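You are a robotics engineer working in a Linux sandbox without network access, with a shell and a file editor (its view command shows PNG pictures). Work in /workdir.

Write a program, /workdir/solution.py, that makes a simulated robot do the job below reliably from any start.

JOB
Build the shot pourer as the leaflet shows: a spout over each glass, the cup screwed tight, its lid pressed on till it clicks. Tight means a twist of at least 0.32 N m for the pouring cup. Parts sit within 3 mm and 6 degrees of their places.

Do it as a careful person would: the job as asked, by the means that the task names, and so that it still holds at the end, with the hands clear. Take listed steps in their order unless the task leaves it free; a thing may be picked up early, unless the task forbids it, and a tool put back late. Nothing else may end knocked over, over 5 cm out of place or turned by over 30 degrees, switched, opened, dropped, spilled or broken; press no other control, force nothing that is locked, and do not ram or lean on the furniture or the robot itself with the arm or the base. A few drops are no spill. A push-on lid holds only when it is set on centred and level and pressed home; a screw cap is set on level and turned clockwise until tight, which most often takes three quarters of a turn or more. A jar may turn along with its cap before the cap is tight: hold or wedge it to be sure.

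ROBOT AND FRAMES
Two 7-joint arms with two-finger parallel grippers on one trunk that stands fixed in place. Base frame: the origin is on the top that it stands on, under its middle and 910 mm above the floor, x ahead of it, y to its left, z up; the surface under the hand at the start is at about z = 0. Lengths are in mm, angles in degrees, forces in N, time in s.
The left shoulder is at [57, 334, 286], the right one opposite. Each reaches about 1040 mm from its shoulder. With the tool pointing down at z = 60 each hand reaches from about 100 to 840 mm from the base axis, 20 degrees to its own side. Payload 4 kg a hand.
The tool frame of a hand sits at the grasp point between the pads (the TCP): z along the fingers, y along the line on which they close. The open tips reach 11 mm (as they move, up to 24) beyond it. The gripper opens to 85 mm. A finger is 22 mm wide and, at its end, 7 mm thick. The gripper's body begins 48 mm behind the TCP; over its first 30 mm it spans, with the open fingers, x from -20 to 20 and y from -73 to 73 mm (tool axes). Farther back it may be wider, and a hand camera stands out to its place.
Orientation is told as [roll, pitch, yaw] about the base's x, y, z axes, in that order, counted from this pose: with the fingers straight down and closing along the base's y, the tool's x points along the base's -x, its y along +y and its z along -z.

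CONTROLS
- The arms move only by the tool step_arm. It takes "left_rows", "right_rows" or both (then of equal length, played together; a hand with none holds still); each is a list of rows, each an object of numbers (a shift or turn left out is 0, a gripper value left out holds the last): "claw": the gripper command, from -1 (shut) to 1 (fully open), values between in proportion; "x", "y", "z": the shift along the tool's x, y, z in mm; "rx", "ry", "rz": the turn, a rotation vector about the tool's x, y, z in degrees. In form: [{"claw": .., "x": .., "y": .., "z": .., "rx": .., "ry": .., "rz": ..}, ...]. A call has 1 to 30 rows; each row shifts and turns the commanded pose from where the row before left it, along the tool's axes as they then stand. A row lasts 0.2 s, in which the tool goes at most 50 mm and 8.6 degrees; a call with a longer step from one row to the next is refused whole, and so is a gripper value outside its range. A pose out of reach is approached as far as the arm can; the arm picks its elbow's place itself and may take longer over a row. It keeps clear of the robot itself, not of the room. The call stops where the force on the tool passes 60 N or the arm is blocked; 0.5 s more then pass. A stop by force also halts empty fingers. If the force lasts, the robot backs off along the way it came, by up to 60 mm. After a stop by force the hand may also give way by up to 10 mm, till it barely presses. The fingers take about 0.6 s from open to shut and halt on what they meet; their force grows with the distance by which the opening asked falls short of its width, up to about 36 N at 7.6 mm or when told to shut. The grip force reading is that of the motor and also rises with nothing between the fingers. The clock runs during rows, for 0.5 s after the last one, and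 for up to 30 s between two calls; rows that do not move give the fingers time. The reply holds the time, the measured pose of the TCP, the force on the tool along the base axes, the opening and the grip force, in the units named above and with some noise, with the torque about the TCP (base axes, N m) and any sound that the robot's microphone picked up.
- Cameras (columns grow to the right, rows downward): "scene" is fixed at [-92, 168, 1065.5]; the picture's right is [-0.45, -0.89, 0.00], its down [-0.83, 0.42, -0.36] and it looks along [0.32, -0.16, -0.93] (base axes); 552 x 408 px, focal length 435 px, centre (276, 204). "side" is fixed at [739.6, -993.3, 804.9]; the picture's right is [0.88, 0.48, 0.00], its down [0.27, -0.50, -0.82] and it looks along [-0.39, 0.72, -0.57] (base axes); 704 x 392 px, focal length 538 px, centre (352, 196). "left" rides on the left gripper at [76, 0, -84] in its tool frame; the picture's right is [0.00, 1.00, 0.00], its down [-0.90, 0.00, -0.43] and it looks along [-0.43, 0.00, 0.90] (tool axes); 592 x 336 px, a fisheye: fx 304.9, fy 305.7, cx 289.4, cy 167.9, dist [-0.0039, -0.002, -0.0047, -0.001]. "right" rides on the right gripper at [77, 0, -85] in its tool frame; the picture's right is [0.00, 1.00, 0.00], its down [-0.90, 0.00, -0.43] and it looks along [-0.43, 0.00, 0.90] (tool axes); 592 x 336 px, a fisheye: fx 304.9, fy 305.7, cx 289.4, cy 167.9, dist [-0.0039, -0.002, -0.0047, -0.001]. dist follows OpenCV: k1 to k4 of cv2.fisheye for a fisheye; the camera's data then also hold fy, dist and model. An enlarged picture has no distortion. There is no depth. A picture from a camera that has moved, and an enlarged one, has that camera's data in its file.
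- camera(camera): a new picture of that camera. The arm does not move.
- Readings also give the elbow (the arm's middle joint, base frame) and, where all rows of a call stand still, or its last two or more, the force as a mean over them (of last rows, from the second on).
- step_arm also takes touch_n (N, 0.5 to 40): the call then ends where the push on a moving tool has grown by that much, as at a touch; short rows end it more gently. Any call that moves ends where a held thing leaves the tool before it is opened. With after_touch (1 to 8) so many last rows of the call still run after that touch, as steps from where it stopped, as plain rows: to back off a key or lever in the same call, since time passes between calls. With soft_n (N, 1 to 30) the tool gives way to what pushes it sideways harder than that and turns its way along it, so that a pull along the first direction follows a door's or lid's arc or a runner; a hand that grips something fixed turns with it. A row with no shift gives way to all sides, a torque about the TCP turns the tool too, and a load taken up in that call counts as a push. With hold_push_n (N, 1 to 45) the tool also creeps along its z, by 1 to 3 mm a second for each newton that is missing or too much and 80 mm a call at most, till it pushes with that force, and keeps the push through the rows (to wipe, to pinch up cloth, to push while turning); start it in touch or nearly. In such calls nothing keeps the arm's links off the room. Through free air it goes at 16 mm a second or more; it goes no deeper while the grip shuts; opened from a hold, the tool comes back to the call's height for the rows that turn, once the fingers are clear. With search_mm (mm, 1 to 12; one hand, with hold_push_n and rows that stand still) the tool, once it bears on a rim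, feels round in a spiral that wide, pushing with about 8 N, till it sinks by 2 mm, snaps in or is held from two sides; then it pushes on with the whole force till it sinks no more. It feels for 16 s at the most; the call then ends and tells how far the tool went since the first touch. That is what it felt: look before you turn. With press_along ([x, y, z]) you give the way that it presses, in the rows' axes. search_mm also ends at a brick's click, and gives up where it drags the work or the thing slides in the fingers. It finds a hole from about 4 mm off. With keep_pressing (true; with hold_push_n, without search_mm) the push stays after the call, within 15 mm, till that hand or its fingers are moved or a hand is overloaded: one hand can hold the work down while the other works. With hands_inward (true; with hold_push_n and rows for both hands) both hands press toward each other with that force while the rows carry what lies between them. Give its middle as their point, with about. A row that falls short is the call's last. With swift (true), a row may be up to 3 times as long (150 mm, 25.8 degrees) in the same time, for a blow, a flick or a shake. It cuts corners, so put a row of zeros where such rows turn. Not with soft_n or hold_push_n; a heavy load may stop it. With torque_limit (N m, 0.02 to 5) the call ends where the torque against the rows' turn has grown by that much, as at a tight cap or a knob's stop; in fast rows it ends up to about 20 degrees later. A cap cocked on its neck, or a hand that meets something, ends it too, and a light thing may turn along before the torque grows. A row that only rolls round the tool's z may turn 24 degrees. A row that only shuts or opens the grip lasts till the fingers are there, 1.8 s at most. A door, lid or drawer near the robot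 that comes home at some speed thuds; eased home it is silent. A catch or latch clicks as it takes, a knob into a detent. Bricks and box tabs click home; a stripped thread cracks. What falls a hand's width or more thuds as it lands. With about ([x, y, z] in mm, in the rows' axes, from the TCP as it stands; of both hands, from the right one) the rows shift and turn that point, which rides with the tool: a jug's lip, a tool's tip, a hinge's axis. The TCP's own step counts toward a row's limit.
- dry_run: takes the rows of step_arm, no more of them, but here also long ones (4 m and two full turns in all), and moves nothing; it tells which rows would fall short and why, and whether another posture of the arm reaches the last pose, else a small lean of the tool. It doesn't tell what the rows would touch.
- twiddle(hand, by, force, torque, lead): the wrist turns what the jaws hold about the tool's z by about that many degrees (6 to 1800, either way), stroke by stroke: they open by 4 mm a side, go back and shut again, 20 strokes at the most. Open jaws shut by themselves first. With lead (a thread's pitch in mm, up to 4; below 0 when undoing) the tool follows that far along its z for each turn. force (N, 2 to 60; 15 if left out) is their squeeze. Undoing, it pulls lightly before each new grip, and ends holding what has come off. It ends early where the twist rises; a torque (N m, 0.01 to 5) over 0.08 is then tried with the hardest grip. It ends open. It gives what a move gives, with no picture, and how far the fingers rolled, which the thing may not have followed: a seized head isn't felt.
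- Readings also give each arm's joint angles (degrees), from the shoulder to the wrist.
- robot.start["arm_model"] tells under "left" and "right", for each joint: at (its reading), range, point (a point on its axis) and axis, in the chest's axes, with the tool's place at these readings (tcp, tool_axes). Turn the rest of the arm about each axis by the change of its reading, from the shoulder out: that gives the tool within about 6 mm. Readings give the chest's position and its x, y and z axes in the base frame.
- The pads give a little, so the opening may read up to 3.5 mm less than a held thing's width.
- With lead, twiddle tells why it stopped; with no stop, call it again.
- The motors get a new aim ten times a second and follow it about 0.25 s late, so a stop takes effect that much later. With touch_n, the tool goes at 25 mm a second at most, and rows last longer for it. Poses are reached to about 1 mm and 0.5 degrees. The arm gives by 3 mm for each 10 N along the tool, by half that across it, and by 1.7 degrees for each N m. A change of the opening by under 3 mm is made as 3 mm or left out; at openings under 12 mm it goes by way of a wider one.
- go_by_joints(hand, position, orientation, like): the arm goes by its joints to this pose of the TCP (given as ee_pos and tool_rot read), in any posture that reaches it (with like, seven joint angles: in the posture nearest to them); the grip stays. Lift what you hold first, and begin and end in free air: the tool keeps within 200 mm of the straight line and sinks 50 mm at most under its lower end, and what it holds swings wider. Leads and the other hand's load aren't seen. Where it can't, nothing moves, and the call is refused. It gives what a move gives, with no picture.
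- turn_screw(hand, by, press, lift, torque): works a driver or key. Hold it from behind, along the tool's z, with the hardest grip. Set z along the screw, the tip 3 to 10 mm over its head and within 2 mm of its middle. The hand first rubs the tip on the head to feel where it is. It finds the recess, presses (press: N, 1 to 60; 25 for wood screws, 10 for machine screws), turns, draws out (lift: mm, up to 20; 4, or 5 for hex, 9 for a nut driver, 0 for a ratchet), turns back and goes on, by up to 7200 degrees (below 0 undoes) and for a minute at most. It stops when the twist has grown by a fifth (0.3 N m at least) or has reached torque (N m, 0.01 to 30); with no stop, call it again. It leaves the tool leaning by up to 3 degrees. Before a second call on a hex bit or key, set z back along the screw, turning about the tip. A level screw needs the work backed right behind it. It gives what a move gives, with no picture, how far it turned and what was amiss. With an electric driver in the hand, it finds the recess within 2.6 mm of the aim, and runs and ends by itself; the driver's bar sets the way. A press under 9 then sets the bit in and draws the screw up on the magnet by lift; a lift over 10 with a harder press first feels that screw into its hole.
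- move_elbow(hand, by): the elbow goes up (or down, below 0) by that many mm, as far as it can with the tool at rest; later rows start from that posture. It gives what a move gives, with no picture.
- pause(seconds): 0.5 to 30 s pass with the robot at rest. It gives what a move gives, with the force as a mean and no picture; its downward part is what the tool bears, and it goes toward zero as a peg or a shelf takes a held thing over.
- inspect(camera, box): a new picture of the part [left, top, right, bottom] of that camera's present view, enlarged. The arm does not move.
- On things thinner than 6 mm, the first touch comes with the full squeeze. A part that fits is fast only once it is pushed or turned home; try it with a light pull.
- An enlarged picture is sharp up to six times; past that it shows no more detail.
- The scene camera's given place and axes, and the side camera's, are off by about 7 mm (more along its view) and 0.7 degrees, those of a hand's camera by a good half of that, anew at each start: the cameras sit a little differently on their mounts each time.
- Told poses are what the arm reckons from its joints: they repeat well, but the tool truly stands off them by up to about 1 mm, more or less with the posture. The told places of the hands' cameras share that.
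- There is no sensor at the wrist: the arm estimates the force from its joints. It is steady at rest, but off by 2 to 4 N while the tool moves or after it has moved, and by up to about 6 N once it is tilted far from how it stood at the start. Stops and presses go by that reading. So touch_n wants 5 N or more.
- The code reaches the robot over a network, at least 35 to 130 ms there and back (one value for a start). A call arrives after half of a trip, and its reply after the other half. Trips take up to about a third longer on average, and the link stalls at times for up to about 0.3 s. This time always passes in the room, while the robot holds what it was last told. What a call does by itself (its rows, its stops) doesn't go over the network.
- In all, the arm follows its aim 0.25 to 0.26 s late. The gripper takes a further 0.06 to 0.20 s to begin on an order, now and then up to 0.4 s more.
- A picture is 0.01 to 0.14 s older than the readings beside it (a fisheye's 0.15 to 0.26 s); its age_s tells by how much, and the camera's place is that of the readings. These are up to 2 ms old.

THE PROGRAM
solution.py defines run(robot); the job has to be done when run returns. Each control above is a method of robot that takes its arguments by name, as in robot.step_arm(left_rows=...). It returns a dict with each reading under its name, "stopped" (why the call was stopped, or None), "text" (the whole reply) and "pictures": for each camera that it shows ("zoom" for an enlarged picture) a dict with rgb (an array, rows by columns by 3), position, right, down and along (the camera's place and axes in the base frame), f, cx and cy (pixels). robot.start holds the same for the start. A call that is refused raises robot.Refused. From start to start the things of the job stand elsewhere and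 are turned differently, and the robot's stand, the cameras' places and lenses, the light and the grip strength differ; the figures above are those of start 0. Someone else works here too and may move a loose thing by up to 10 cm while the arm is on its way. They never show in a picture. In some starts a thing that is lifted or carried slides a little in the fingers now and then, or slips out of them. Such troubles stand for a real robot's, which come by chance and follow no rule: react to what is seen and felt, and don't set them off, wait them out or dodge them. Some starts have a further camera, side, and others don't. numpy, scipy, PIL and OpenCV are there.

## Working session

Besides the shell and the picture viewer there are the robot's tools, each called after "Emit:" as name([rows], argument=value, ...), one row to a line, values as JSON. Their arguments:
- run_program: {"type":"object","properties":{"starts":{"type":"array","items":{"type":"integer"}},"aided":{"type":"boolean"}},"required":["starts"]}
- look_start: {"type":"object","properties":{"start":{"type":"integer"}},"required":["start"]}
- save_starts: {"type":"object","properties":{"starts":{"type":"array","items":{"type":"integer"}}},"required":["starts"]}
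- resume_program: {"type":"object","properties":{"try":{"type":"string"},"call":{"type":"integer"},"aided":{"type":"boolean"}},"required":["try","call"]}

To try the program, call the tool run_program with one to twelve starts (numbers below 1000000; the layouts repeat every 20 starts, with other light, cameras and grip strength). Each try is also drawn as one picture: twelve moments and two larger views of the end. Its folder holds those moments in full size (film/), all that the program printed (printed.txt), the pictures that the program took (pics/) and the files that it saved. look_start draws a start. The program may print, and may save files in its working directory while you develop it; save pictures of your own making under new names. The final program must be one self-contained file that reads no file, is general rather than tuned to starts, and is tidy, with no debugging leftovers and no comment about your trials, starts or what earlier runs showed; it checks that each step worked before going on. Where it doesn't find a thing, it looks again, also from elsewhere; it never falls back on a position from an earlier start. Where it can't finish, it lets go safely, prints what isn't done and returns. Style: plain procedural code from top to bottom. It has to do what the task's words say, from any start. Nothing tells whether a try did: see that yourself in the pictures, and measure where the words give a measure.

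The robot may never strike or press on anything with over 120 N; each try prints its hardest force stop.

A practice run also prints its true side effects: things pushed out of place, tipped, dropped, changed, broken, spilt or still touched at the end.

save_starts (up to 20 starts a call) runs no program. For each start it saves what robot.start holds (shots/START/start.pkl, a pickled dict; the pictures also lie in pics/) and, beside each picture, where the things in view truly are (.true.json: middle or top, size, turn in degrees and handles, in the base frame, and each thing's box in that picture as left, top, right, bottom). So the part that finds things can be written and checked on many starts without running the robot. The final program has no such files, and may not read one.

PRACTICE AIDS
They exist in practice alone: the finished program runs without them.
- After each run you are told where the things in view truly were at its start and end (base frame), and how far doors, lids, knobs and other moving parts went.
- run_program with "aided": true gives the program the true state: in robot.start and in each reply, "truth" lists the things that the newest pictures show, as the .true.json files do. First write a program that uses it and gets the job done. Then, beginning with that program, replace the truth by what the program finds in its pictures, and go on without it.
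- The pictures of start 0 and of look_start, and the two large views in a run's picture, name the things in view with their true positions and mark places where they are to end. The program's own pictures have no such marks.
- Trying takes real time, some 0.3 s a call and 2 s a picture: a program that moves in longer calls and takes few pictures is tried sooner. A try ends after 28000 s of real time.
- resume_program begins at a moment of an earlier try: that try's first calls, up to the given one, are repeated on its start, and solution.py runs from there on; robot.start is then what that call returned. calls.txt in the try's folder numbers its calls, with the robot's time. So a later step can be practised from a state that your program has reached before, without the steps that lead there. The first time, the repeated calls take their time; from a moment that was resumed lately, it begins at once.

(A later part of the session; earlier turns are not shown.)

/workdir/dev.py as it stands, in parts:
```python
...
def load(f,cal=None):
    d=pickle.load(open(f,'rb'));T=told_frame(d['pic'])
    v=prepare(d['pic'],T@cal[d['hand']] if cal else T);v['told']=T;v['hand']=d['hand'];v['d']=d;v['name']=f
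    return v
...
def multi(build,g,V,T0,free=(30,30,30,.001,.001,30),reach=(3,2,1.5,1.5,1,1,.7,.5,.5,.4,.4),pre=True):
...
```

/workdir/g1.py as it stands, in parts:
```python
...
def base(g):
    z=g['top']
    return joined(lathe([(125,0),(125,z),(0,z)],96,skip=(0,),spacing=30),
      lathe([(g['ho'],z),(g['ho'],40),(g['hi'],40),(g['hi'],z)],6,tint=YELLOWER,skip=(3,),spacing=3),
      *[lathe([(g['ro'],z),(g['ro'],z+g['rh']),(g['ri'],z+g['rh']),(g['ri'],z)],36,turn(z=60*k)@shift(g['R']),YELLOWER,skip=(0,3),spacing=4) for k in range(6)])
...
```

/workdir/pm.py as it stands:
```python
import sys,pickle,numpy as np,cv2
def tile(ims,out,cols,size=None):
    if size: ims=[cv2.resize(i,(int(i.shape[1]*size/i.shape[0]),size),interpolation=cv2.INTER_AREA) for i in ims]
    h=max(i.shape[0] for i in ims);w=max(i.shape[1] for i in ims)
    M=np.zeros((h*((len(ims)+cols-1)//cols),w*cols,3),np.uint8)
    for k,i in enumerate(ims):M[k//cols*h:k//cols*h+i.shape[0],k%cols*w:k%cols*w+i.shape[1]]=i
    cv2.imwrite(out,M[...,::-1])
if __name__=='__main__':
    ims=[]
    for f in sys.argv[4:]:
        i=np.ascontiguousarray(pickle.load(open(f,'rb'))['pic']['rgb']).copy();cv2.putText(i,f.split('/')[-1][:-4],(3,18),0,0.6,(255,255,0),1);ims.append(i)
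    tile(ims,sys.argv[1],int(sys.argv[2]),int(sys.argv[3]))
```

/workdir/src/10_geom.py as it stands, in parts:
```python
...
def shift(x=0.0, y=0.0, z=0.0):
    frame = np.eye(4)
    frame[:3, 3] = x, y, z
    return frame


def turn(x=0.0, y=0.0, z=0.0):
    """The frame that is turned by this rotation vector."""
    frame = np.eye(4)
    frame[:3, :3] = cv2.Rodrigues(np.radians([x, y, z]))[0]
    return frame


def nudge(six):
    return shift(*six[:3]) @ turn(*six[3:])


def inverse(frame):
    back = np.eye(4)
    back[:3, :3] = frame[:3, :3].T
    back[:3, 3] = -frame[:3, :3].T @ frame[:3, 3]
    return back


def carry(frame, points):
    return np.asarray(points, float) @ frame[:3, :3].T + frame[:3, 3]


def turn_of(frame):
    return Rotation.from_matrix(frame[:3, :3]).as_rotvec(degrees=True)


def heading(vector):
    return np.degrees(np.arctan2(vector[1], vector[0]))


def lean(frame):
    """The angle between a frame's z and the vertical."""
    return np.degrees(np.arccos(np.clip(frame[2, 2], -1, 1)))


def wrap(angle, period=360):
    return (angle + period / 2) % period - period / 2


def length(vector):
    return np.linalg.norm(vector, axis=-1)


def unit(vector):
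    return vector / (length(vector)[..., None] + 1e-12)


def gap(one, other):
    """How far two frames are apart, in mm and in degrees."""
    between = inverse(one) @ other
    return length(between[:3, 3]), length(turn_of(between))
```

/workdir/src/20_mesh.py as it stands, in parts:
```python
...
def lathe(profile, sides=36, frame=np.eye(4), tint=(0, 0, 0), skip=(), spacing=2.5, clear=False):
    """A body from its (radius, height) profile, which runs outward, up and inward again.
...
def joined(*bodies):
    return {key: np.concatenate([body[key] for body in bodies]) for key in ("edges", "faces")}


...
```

View /workdir/v/a.png

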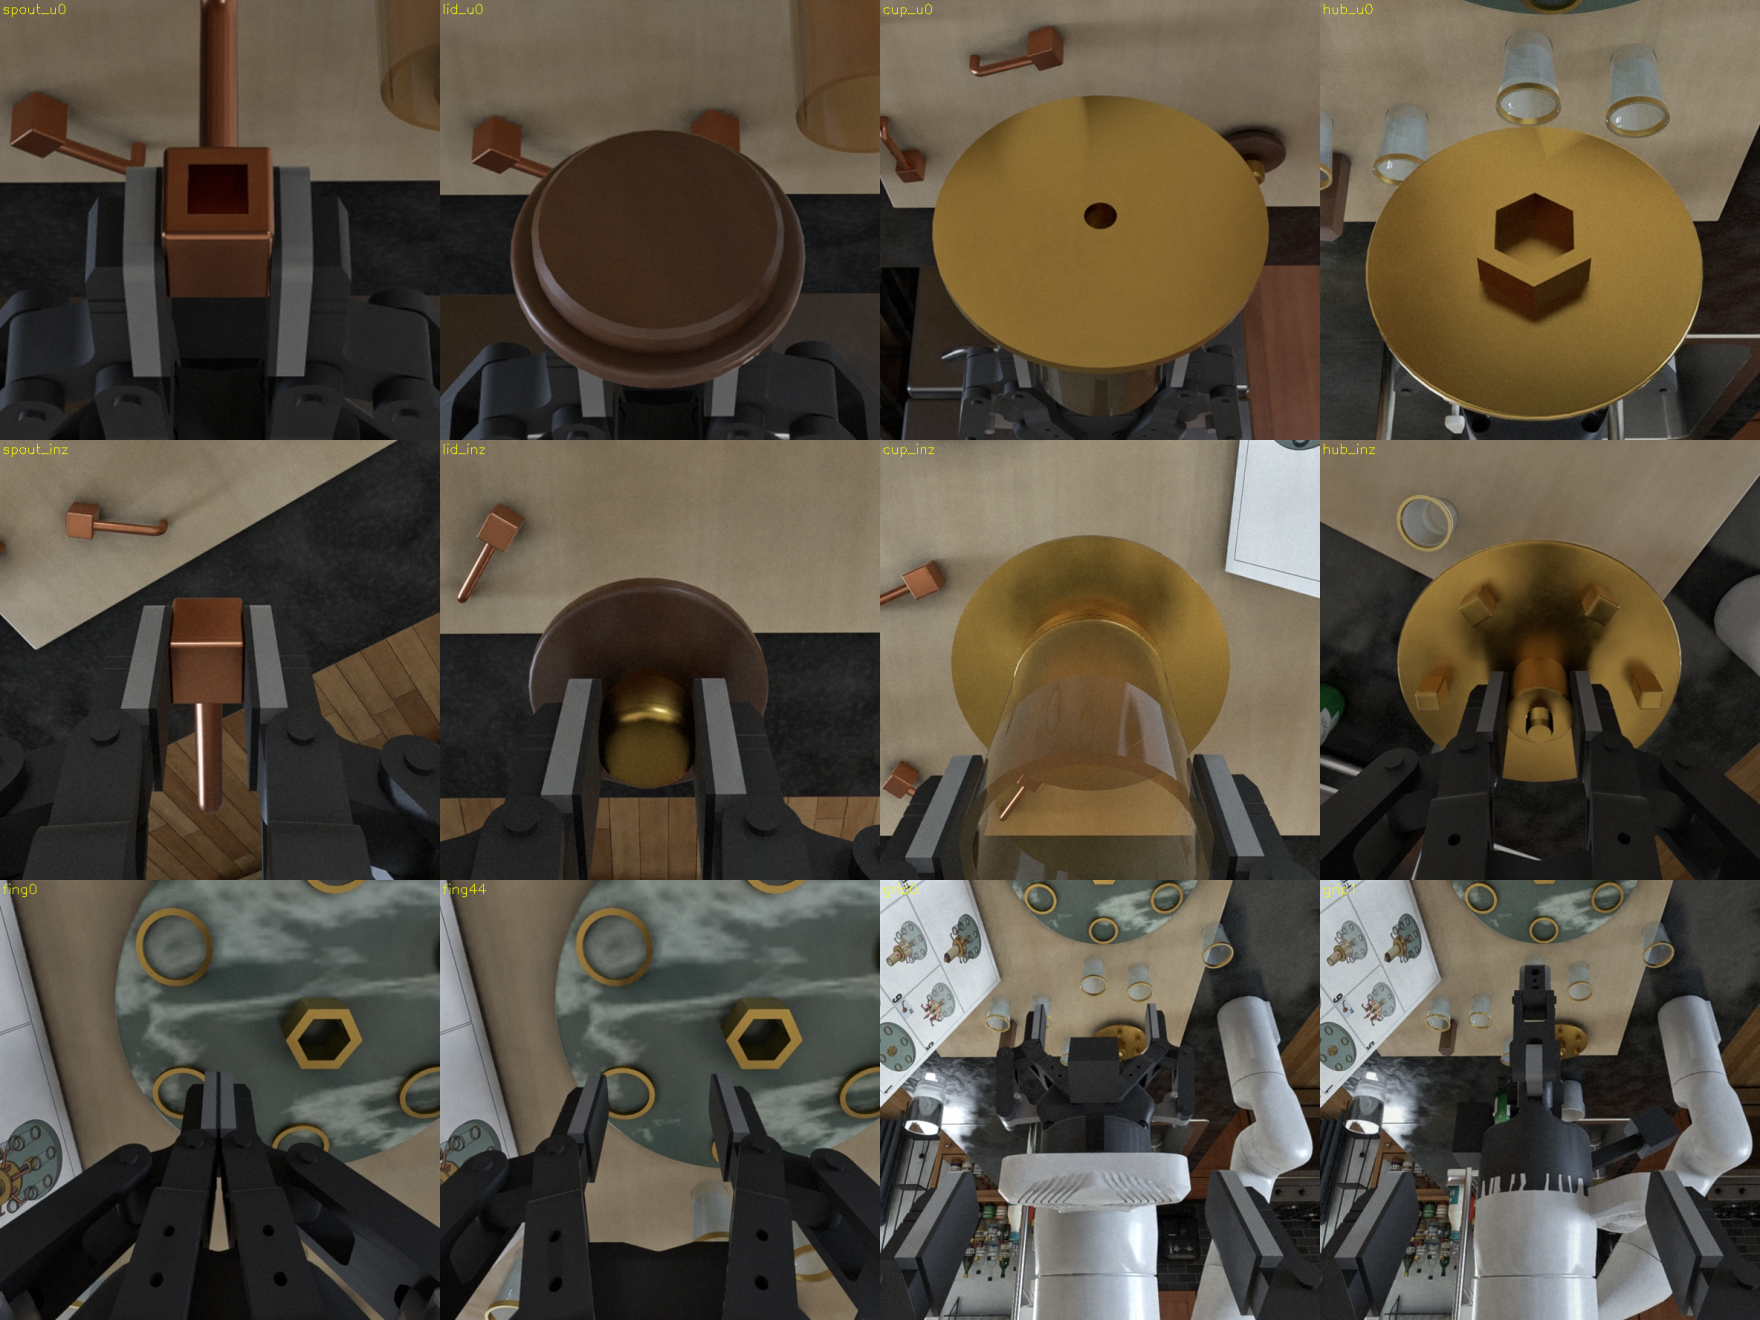

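View /workdir/v/b.png

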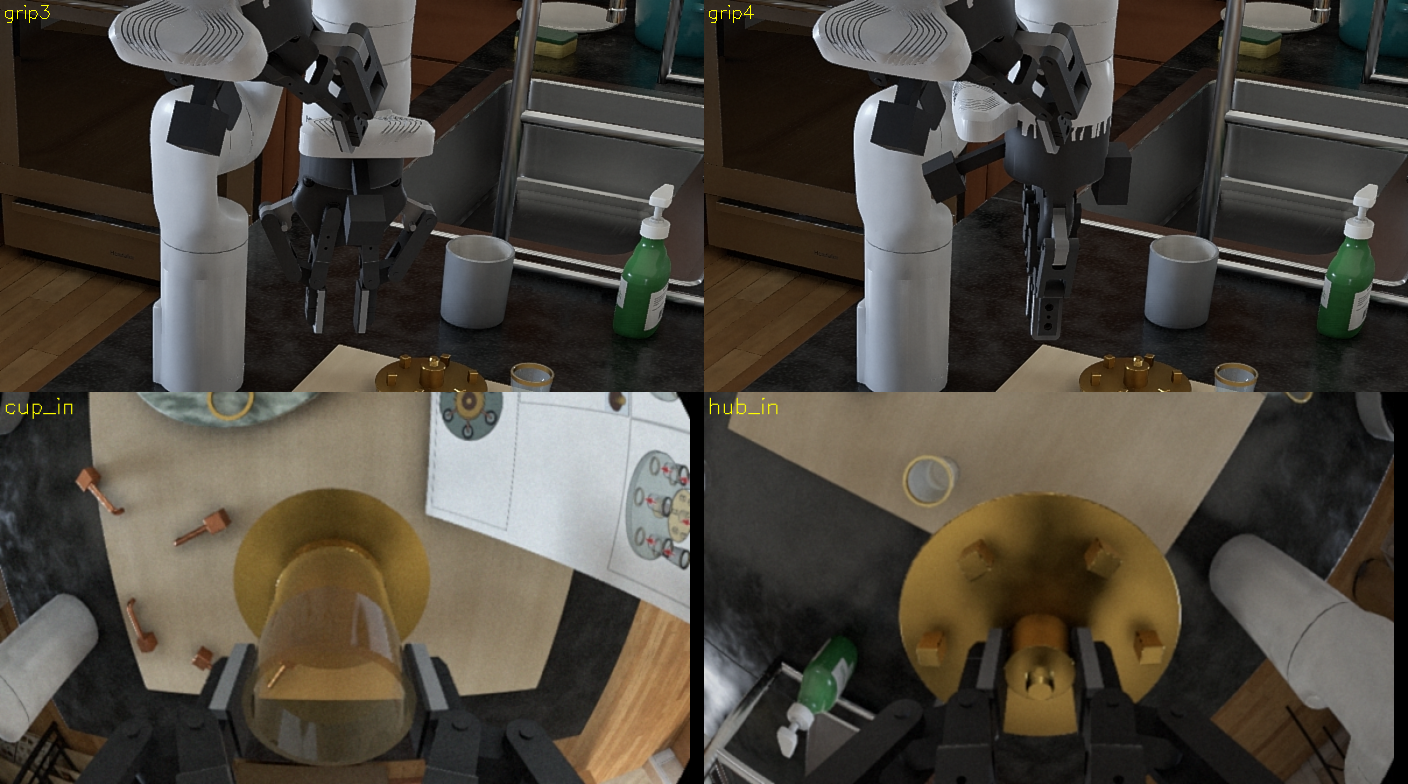

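```bash
cd /workdir; cat > g3.py <<'EOF'
from dev import *
D='runs/005_start0/';cal=pickle.load(open('cal0.pkl','rb'))
def tool(v,h):
    r=v['d']['r'];T=shift(*r[h+'_ee_pos']);T[:3,:3]=Rotation.from_euler('xyz',r[h+'_tool_rot'],degrees=True).as_matrix()@np.diag([-1.,1,-1]);return T
out=[]
v=load(D+'spout_u0.pkl',cal)
b=lambda g:lathe([(g['i'],10),(g['i'],0),(8.8,0),(8.8,19.3),(0,19.3)],4,spacing=1,skip=(0,))
g,I=multi(b,dict(i=5),[v],tool(v,'right')@shift(z=29)@turn(y=180),free=(3,3,3,.9,.9,.9));out+=I
v=load(D+'lid_u0.pkl',cal)
b=lambda g:lathe([(0,0),(g['a'],0),(g['b'],1.5),(g['b'],g['z']),(28.8,g['z']),(28.8,12.3)],48,skip=(3,))
g,I=multi(b,dict(a=23.3,b=24.8,z=8),[v],tool(v,'right')@shift(z=45)@turn(y=180),free=(2,2,.9,.9,.9,.01));out+=I
v=load(D+'cup_u0.pkl',cal)
b=lambda g:lathe([(g['i'],5),(g['i'],0),(54,0),(54,3.8)],48,skip=(0,))
g,I=multi(b,dict(i=5.2),[v],tool(v,'right')@shift(z=89.3)@turn(y=180),free=(2,2,2,.9,.9,.01));out+=I
v=load(D+'hub_u0.pkl',cal)
b=lambda g:joined(lathe([(0,g['d']),(g['i'],g['d']),(g['i'],0),(g['o'],0),(g['o'],g['z'])],6,spacing=1.3),lathe([(0,g['z']),(60,g['z']),(60,19.5)],72))
g,I=multi(b,dict(i=13.3,o=19,z=15.5,d=15.5),[v],tool(v,'left')@shift(z=48.3)@turn(y=180)@turn(z=30),free=(2,2,2,.9,.9,3));out+=I
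for w in (0,26,44,60,85):
    v=load(D+f'fing{w}.pkl',cal);op=v['d']['r']['left_opening']
    b=lambda g:joined(*[lathe([(0,0),(11,0),(11,g['t']),(0,g['t'])],4,turn(z=a)@shift(0,g['w'],g['tip']-18.75)@turn(x=-90)@np.diag([g['x']/11,g['l']/11,1,1]),spacing=1.9) for a in (0,180)])
    tip=24-57.15+np.sqrt(57.15**2-(op/2-5.5)**2);print(op,tip)
    g,I=multi(lambda g:b({**g,'l':18.75,'x':11}),dict(t=5,w=op/2+.5,tip=tip),[v],tool(v,'left'),free=(.9,.9,.001,.001,.001,.001),pre=False)
    if w in(26,85):out+=I
tile(out,'v/a.png',3,500)
EOF
python3 g3.py | grep -v '^{} \|^pose' | cut -c1-150
cat > src/40_motion.py <<'EOF'
# ---------------------------------------------------------------- moving the arms

DOWN = np.diag([-1.0, 1.0, -1.0, 1.0])
SIDE = {"left": 1, "right": -1}
WRIST = 310.0


def note(cell, reply):
    if "clock" in reply:
        cell["reading"] = reply
    return reply


def tool(cell, hand):
    """The measured pose of a hand."""
    reading = cell["reading"]
    pose = shift(*reading[hand + "_ee_pos"])
    pose[:3, :3] = Rotation.from_euler("xyz", reading[hand + "_tool_rot"], degrees=True).as_matrix()
    return pose @ DOWN


def hand_at(point, yaw, pitch=0.0):
    return shift(*point) @ turn(z=yaw) @ turn(y=pitch) @ DOWN


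def raised(pose, by):
    return shift(z=by) @ pose


def at_height(pose, height):
    return raised(pose, height - pose[2, 3])


def arm_terms(cell, hand, pose):
    """A pose as the arm sees it: the wrist's radius and bearing, the height, the tool's tilt and its roll."""
    upright = pose @ DOWN
    axis = np.cross((0, 0, 1), upright[:3, 2])
    tilt = unit(axis) * lean(upright)
    wrist = carry(pose, (0, 0, -WRIST)) - cell["shoulder"][hand]
    roll = heading((turn(*-tilt) @ upright)[:3, 0]) - heading(wrist)
    return np.array([length(wrist[:2]), heading(wrist), pose[2, 3], *tilt[:2], (SIDE[hand] * roll + 15) % 360 - 15])


def arc(cell, hand, start, goal):
    """Poses from start to goal, round the shoulder and never through the end of the wrist's travel."""
    first, last = arm_terms(cell, hand, start), arm_terms(cell, hand, goal)
    if gap(start, cell["aim"][hand])[1] < 1:
        rolled = 165 - cell["reading"][hand + "_joint angles"][6]
        first[5] = rolled + wrap(first[5] - rolled)
    if abs(wrap(last[5] - first[5])) < 12:
        last[5] = first[5] + wrap(last[5] - first[5])
    for count in range(1, 200):
        poses = []
        for radius, bearing, height, tilt_x, tilt_y, roll in np.linspace(first, last, count + 1):
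            pose = turn(tilt_x, tilt_y) @ turn(z=bearing + SIDE[hand] * roll) @ DOWN
            wrist = cell["shoulder"][hand] + carry(turn(z=bearing), (radius, 0, 0))
            poses.append(shift(*(wrist + WRIST * pose[:3, 2])[:2], height) @ pose)
        if all(np.less(gap(one, other), (45, 8.4)).all() for one, other in zip(poses, poses[1:])):
            return poses[1:]


def line(start, goal, step=40.0):
    """Poses along the straight line from start to goal."""
    millimetres, degrees = gap(start, goal)
    count = int(max(millimetres / step, degrees / 8)) + 1
    way, spin = goal[:3, 3] - start[:3, 3], turn_of(inverse(start) @ goal)
    return [shift(*way * k / count) @ start @ turn(*spin * k / count) for k in range(1, count + 1)]


def rows_for(start, poses):
    rows = []
    for one, other in zip([start] + poses, poses):
        step = inverse(one) @ other
        rows.append(dict(zip(("x", "y", "z", "rx", "ry", "rz"), map(float, [*step[:3, 3], *turn_of(step)]))))
    return rows


def claw(opening):
    return float(np.clip(opening / 42.5 - 1, -1, 1))


def follow(cell, hand, poses, opening=None, **options):
    """Moves a hand through these poses; tells whether it got to the last one."""
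    rows = rows_for(cell["aim"][hand], poses)
    if opening is not None:
        rows[0]["claw"] = claw(opening)
    for first in range(0, len(rows), 30):
        reply = note(cell, cell["robot"].step_arm(**{hand + "_rows": rows[first:first + 30]}, **options))
        if reply["stopped"]:
            break
    reached = tool(cell, hand)
    arrived = not reply["stopped"] and np.less(gap(reached, poses[-1]), (5, 2.5)).all()
    lag = inverse(poses[-1]) @ reached
    cell["aim"][hand] = poses[-1] @ nudge(0.5 * np.r_[lag[:3, 3], turn_of(lag)]) if arrived else reached
    return arrived


def in_reach(cell, hand, poses):
    """Whether the arm can go through these poses from where it is."""
    picked = [poses[k] for k in np.unique(np.linspace(0, len(poses) - 1, 30).round().astype(int))]
    try:
        reply = cell["robot"].dry_run(**{hand + "_rows": rows_for(cell["aim"][hand], picked)})
    except cell["robot"].Refused:
        return False
    return "fall short" not in reply["text"]


EOF
cat > x3.py <<'EOF'
import pickle
def run(robot):
    cell={'robot':robot,'reading':robot.start}
    cell['shoulder']={h:np.array(robot.start['arm_model'][h]['point'][1])+robot.start['chest position'] for h in SIDE}
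    cell['aim']={h:tool(cell,h) for h in SIDE}
    def go(h,p):
        ok=follow(cell,h,arc(cell,h,cell['aim'][h],p))
        r=cell['reading']
        if not ok:print(h,ok,p[:3,3].round(),r[h+'_ee_pos'],r[h+'_joint angles'],r['stopped'])
    by=[t for t in robot.start['truth'] if t['name']=='marble base'][0]['centre'][1]
    out=[]
    park={h:hand_at((390,SIDE[h]*400,380),SIDE[h]*90) for h in SIDE}
    go('right',park['right'])
    for h in ('left','right'):
        for y,pt in ((110,10),(320,4)):
            P=hand_at((0,0,0),SIDE[h]*90,pt)
            P=shift(*(np.array([320,by+SIDE[h]*y,490])-carry(P,(76.5,0,-84.5))))@P
            go(h,P)
            for box in ([80,0,310,220],[270,0,500,220]):
                r=robot.inspect(camera=h,box=box)
                out.append(dict(pic=r['pictures']['zoom'],hand=h,tool=tool(cell,h),opening=85))
        go(h,park[h])
    pickle.dump(dict(views=out,truth=robot.start['truth']),open('survey.pkl','wb'))
EOF
cat src/10_geom.py src/40_motion.py x3.py > solution.py
```

```text
{'i': 4.86} [-0.14  0.77 -0.13 -0.02 -0.21 -0.04  0.   -0.   -0.01] rms 0.096
{'a': 22.91, 'b': 24.36, 'z': 12.26} [ 0.04  0.68 -0.25  0.08 -0.27 -0.   -0.    0.11 -0.01] rms 0.091
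{'i': 5.22} [ 3.64  0.53  0.02 -0.54 -2.09  0.    0.   -0.04 -0.05] rms 0.112
{'i': 13.38, 'o': 19.1, 'z': 16.17, 'd': 15.67} [ 0.48 -0.2   0.39 -0.09 -0.23  0.13 -0.   -0.01 -0.01] rms 0.099
0.0 23.734729936952327
{'t': 4.87, 'w': 0.79, 'tip': 23.22} [-0.02  0.04 -0.    0.    0.    0.   -0.02  0.01  0.01] rms 0.101
25.9 23.512333167634388
{'t': 6.53, 'w': 12.97, 'tip': 23.53} [-0.02  0.09  0.   -0.    0.   -0.   -0.04  0.01 -0.  ] rms 0.068
44.0 21.566290992719892
{'t': 4.99, 'w': 23.14, 'tip': 26.07} [ 0.31  0.09  0.    0.   -0.   -0.   -0.04 -0.14 -0.06] rms 0.118
59.9 18.50578380007412
{'t': 5.0, 'w': 30.97, 'tip': 21.4} [ 0.36  0.1   0.   -0.   -0.   -0.   -0.04 -0.16 -0.04] rms 0.11
84.7 10.532948618425472
{'t': 6.54, 'w': 42.49, 'tip': 11.03} [-0.31  0.11  0.    0.    0.   -0.   -0.05  0.14 -0.01] rms 0.082
```

View /workdir/v/a.png

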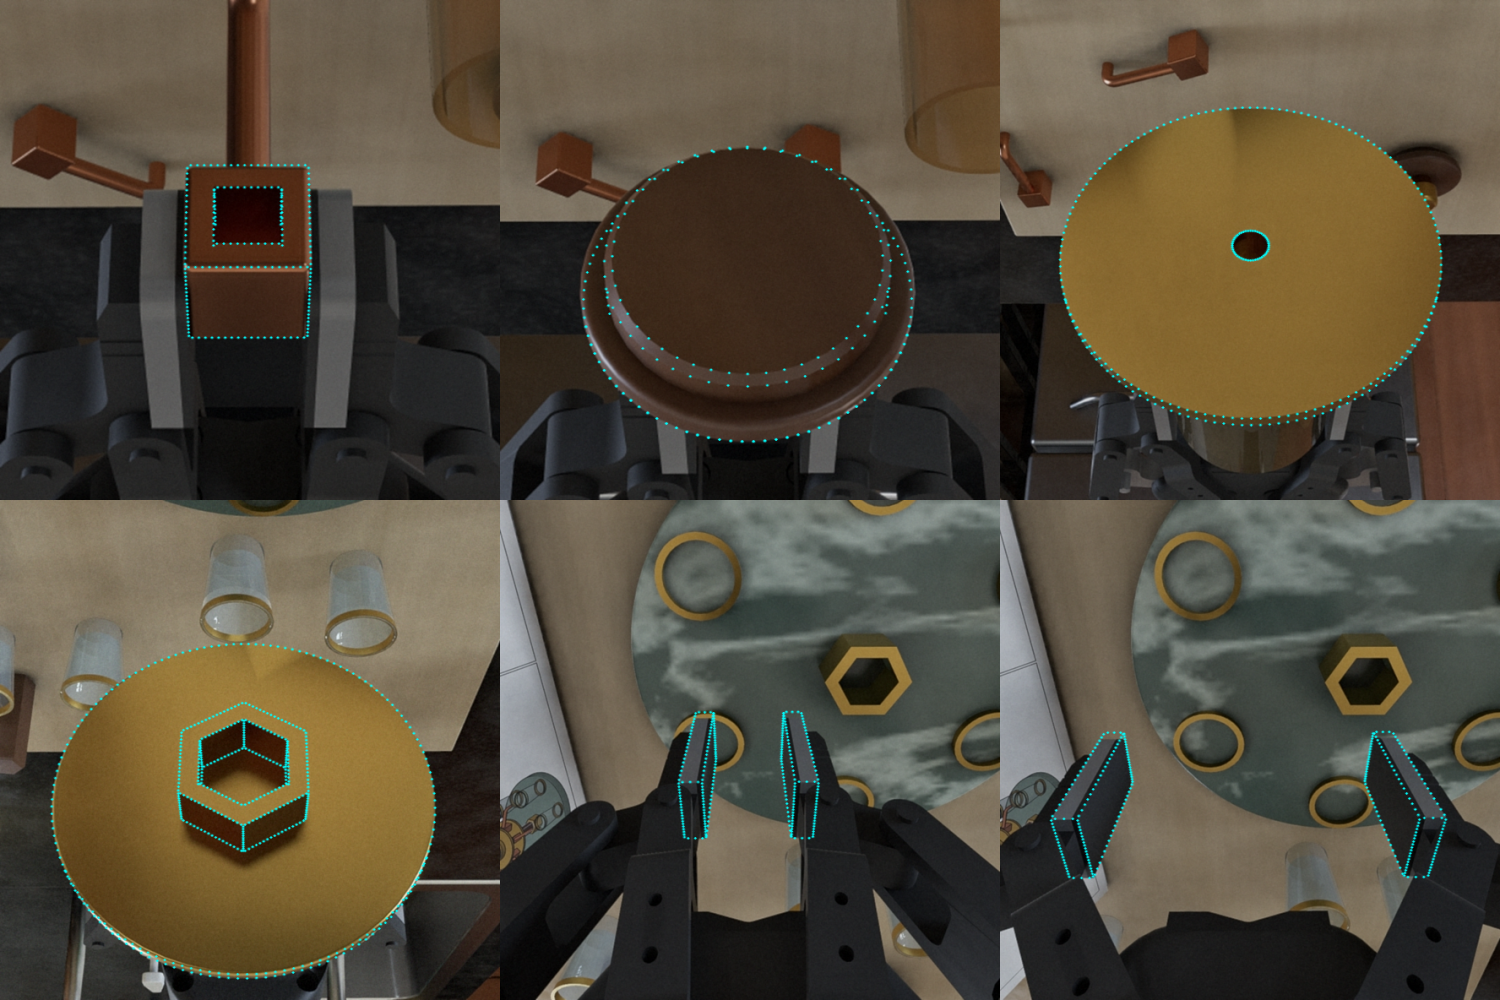

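Emit:
run_program(starts=[3], aided=true)

```text
start 3: the program ran to its end; ended at 16 s after 15 calls; force stops 0; side effects: none; picture: runs/006_start3/film.png
truly, at the start (base frame, mm): marble base middle [340.0, -30.0, 29.0], turned -90.0 degrees; walnut column middle [400.0, 387.0, 47.0], turned 75.0 degrees; brass hub middle [304.0, 345.0, 35.0], turned -90.0 degrees; shot glass middle [171.0, -51.0, 37.0], turned -116.0 degrees; copper spout middle [107.0, -169.0, 10.0], turned -107.0 degrees; shot glass middle [97.0, 191.0, 19.0], turned 104.0 degrees; copper spout middle [241.0, -227.0, 19.0], turned 1.0 degrees; shot glass middle [422.0, 222.0, 37.0], turned 139.0 degrees; copper spout middle [172.0, -335.0, 13.0], turned -20.0 degrees; shot glass middle [405.0, 311.0, 37.0], turned -86.0 degrees; copper spout middle [280.0, -443.0, 19.0], turned -85.0 degrees; shot glass middle [438.0, 150.0, 37.0], turned -90.0 degrees; copper spout middle [403.0, -453.0, 19.0], turned -41.0 degrees; shot glass middle [526.0, 290.0, 37.0], turned -140.0 degrees; copper spout middle [526.0, -385.0, 19.0], turned -51.0 degrees; pouring cup middle [450.0, -255.0, 57.0], turned -90.0 degrees
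truly, at the end (base frame, mm): marble base middle [340.0, -30.0, 29.0], turned -90.0 degrees; walnut column middle [400.0, 387.0, 47.0], turned 75.0 degrees; brass hub middle [304.0, 345.0, 35.0], turned -90.0 degrees; shot glass middle [171.0, -51.0, 37.0], turned -116.0 degrees; copper spout middle [107.0, -169.0, 10.0], turned -107.0 degrees; shot glass middle [97.0, 191.0, 19.0], turned 104.0 degrees; copper spout middle [241.0, -227.0, 19.0], turned 1.0 degrees; shot glass middle [422.0, 222.0, 37.0], turned 139.0 degrees; copper spout middle [172.0, -335.0, 13.0], turned -20.0 degrees; shot glass middle [405.0, 311.0, 37.0], turned -86.0 degrees; copper spout middle [280.0, -443.0, 19.0], turned -85.0 degrees; shot glass middle [438.0, 150.0, 37.0], turned -90.0 degrees; copper spout middle [403.0, -453.0, 19.0], turned -41.0 degrees; shot glass middle [526.0, 290.0, 37.0], turned -140.0 degrees; copper spout middle [526.0, -385.0, 19.0], turned -51.0 degrees; pouring cup middle [450.0, -255.0, 57.0], turned -90.0 degrees
```

```bash
cd /workdir
cat > sv.py <<'EOF'
import pickle,sys
from pm import tile
d=pickle.load(open(sys.argv[1],'rb'))
tile([v['pic']['rgb'] for v in d['views']],'v/a.png',4,440);print([round(v['pic']['f']) for v in d['views']])
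EOF
python3 sv.py runs/006_start3/survey.pkl; cat runs/006_start3/printed.txt
```

```text
[574, 572, 574, 572, 574, 572, 574, 572]
```

View /workdir/v/a.png

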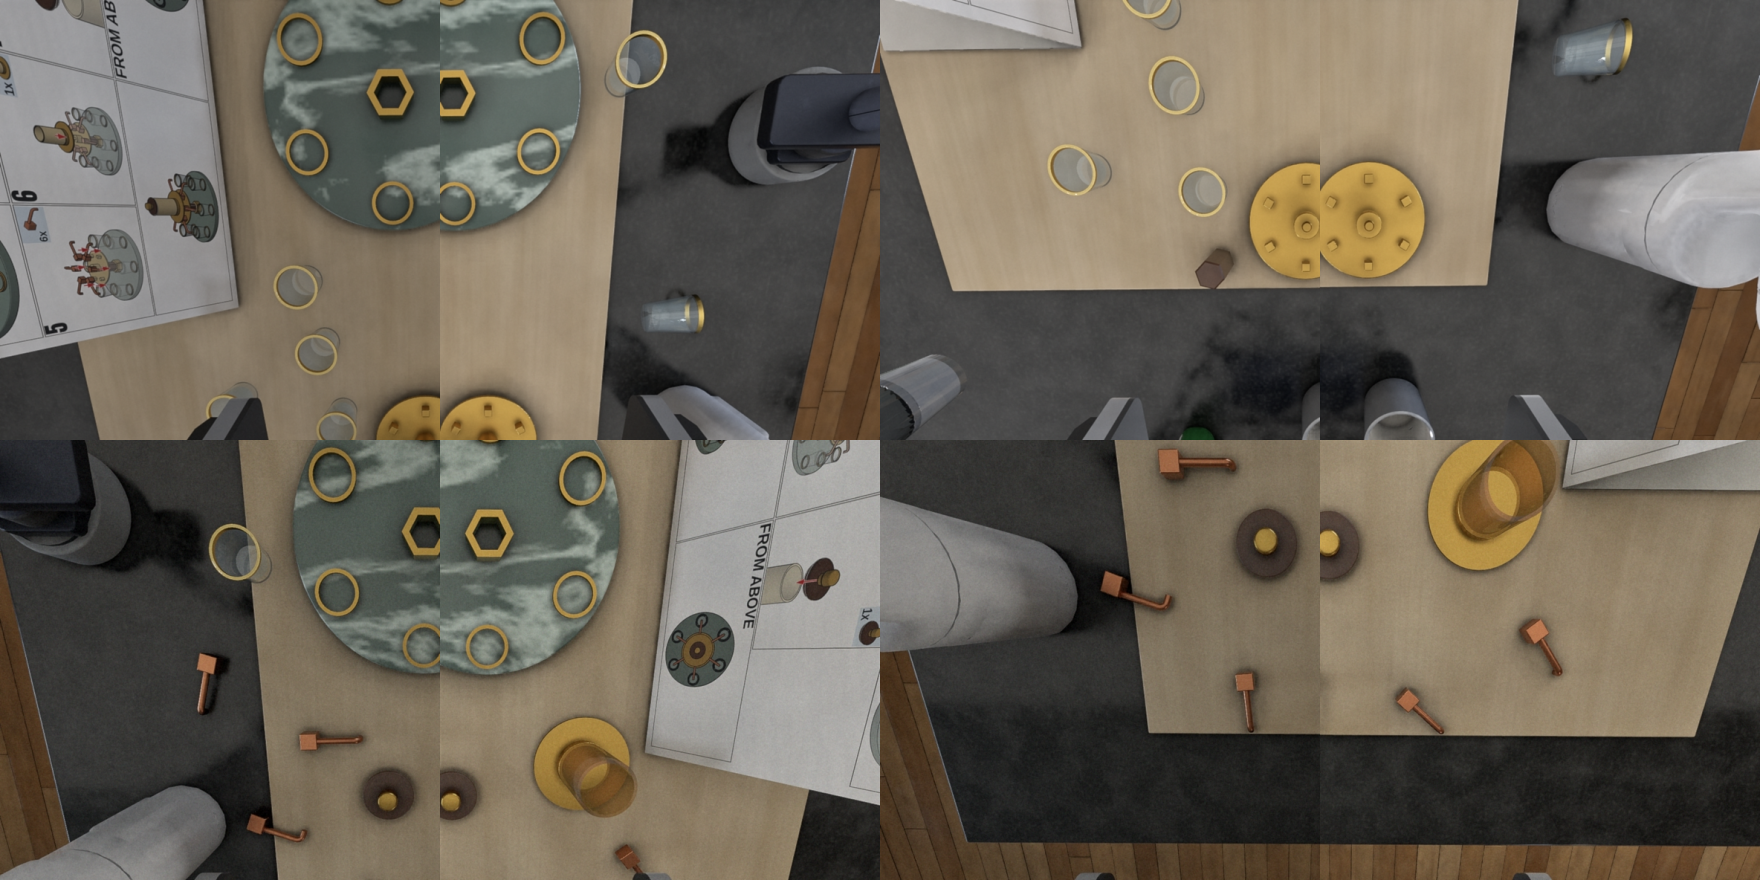

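```bash
cd /workdir; python3 - <<'EOF'
s=open('x3.py').read()
s=s.replace("((110,10),(320,4))","((100,10),(330,4))").replace("by+SIDE","SIDE").replace("([80,0,310,220],[270,0,500,220])","([100,0,330,215],[250,0,480,215])")
open('x3.py','w').write(s)
EOF
cat src/10_geom.py src/40_motion.py x3.py > solution.py
```

```text
(no output)
```

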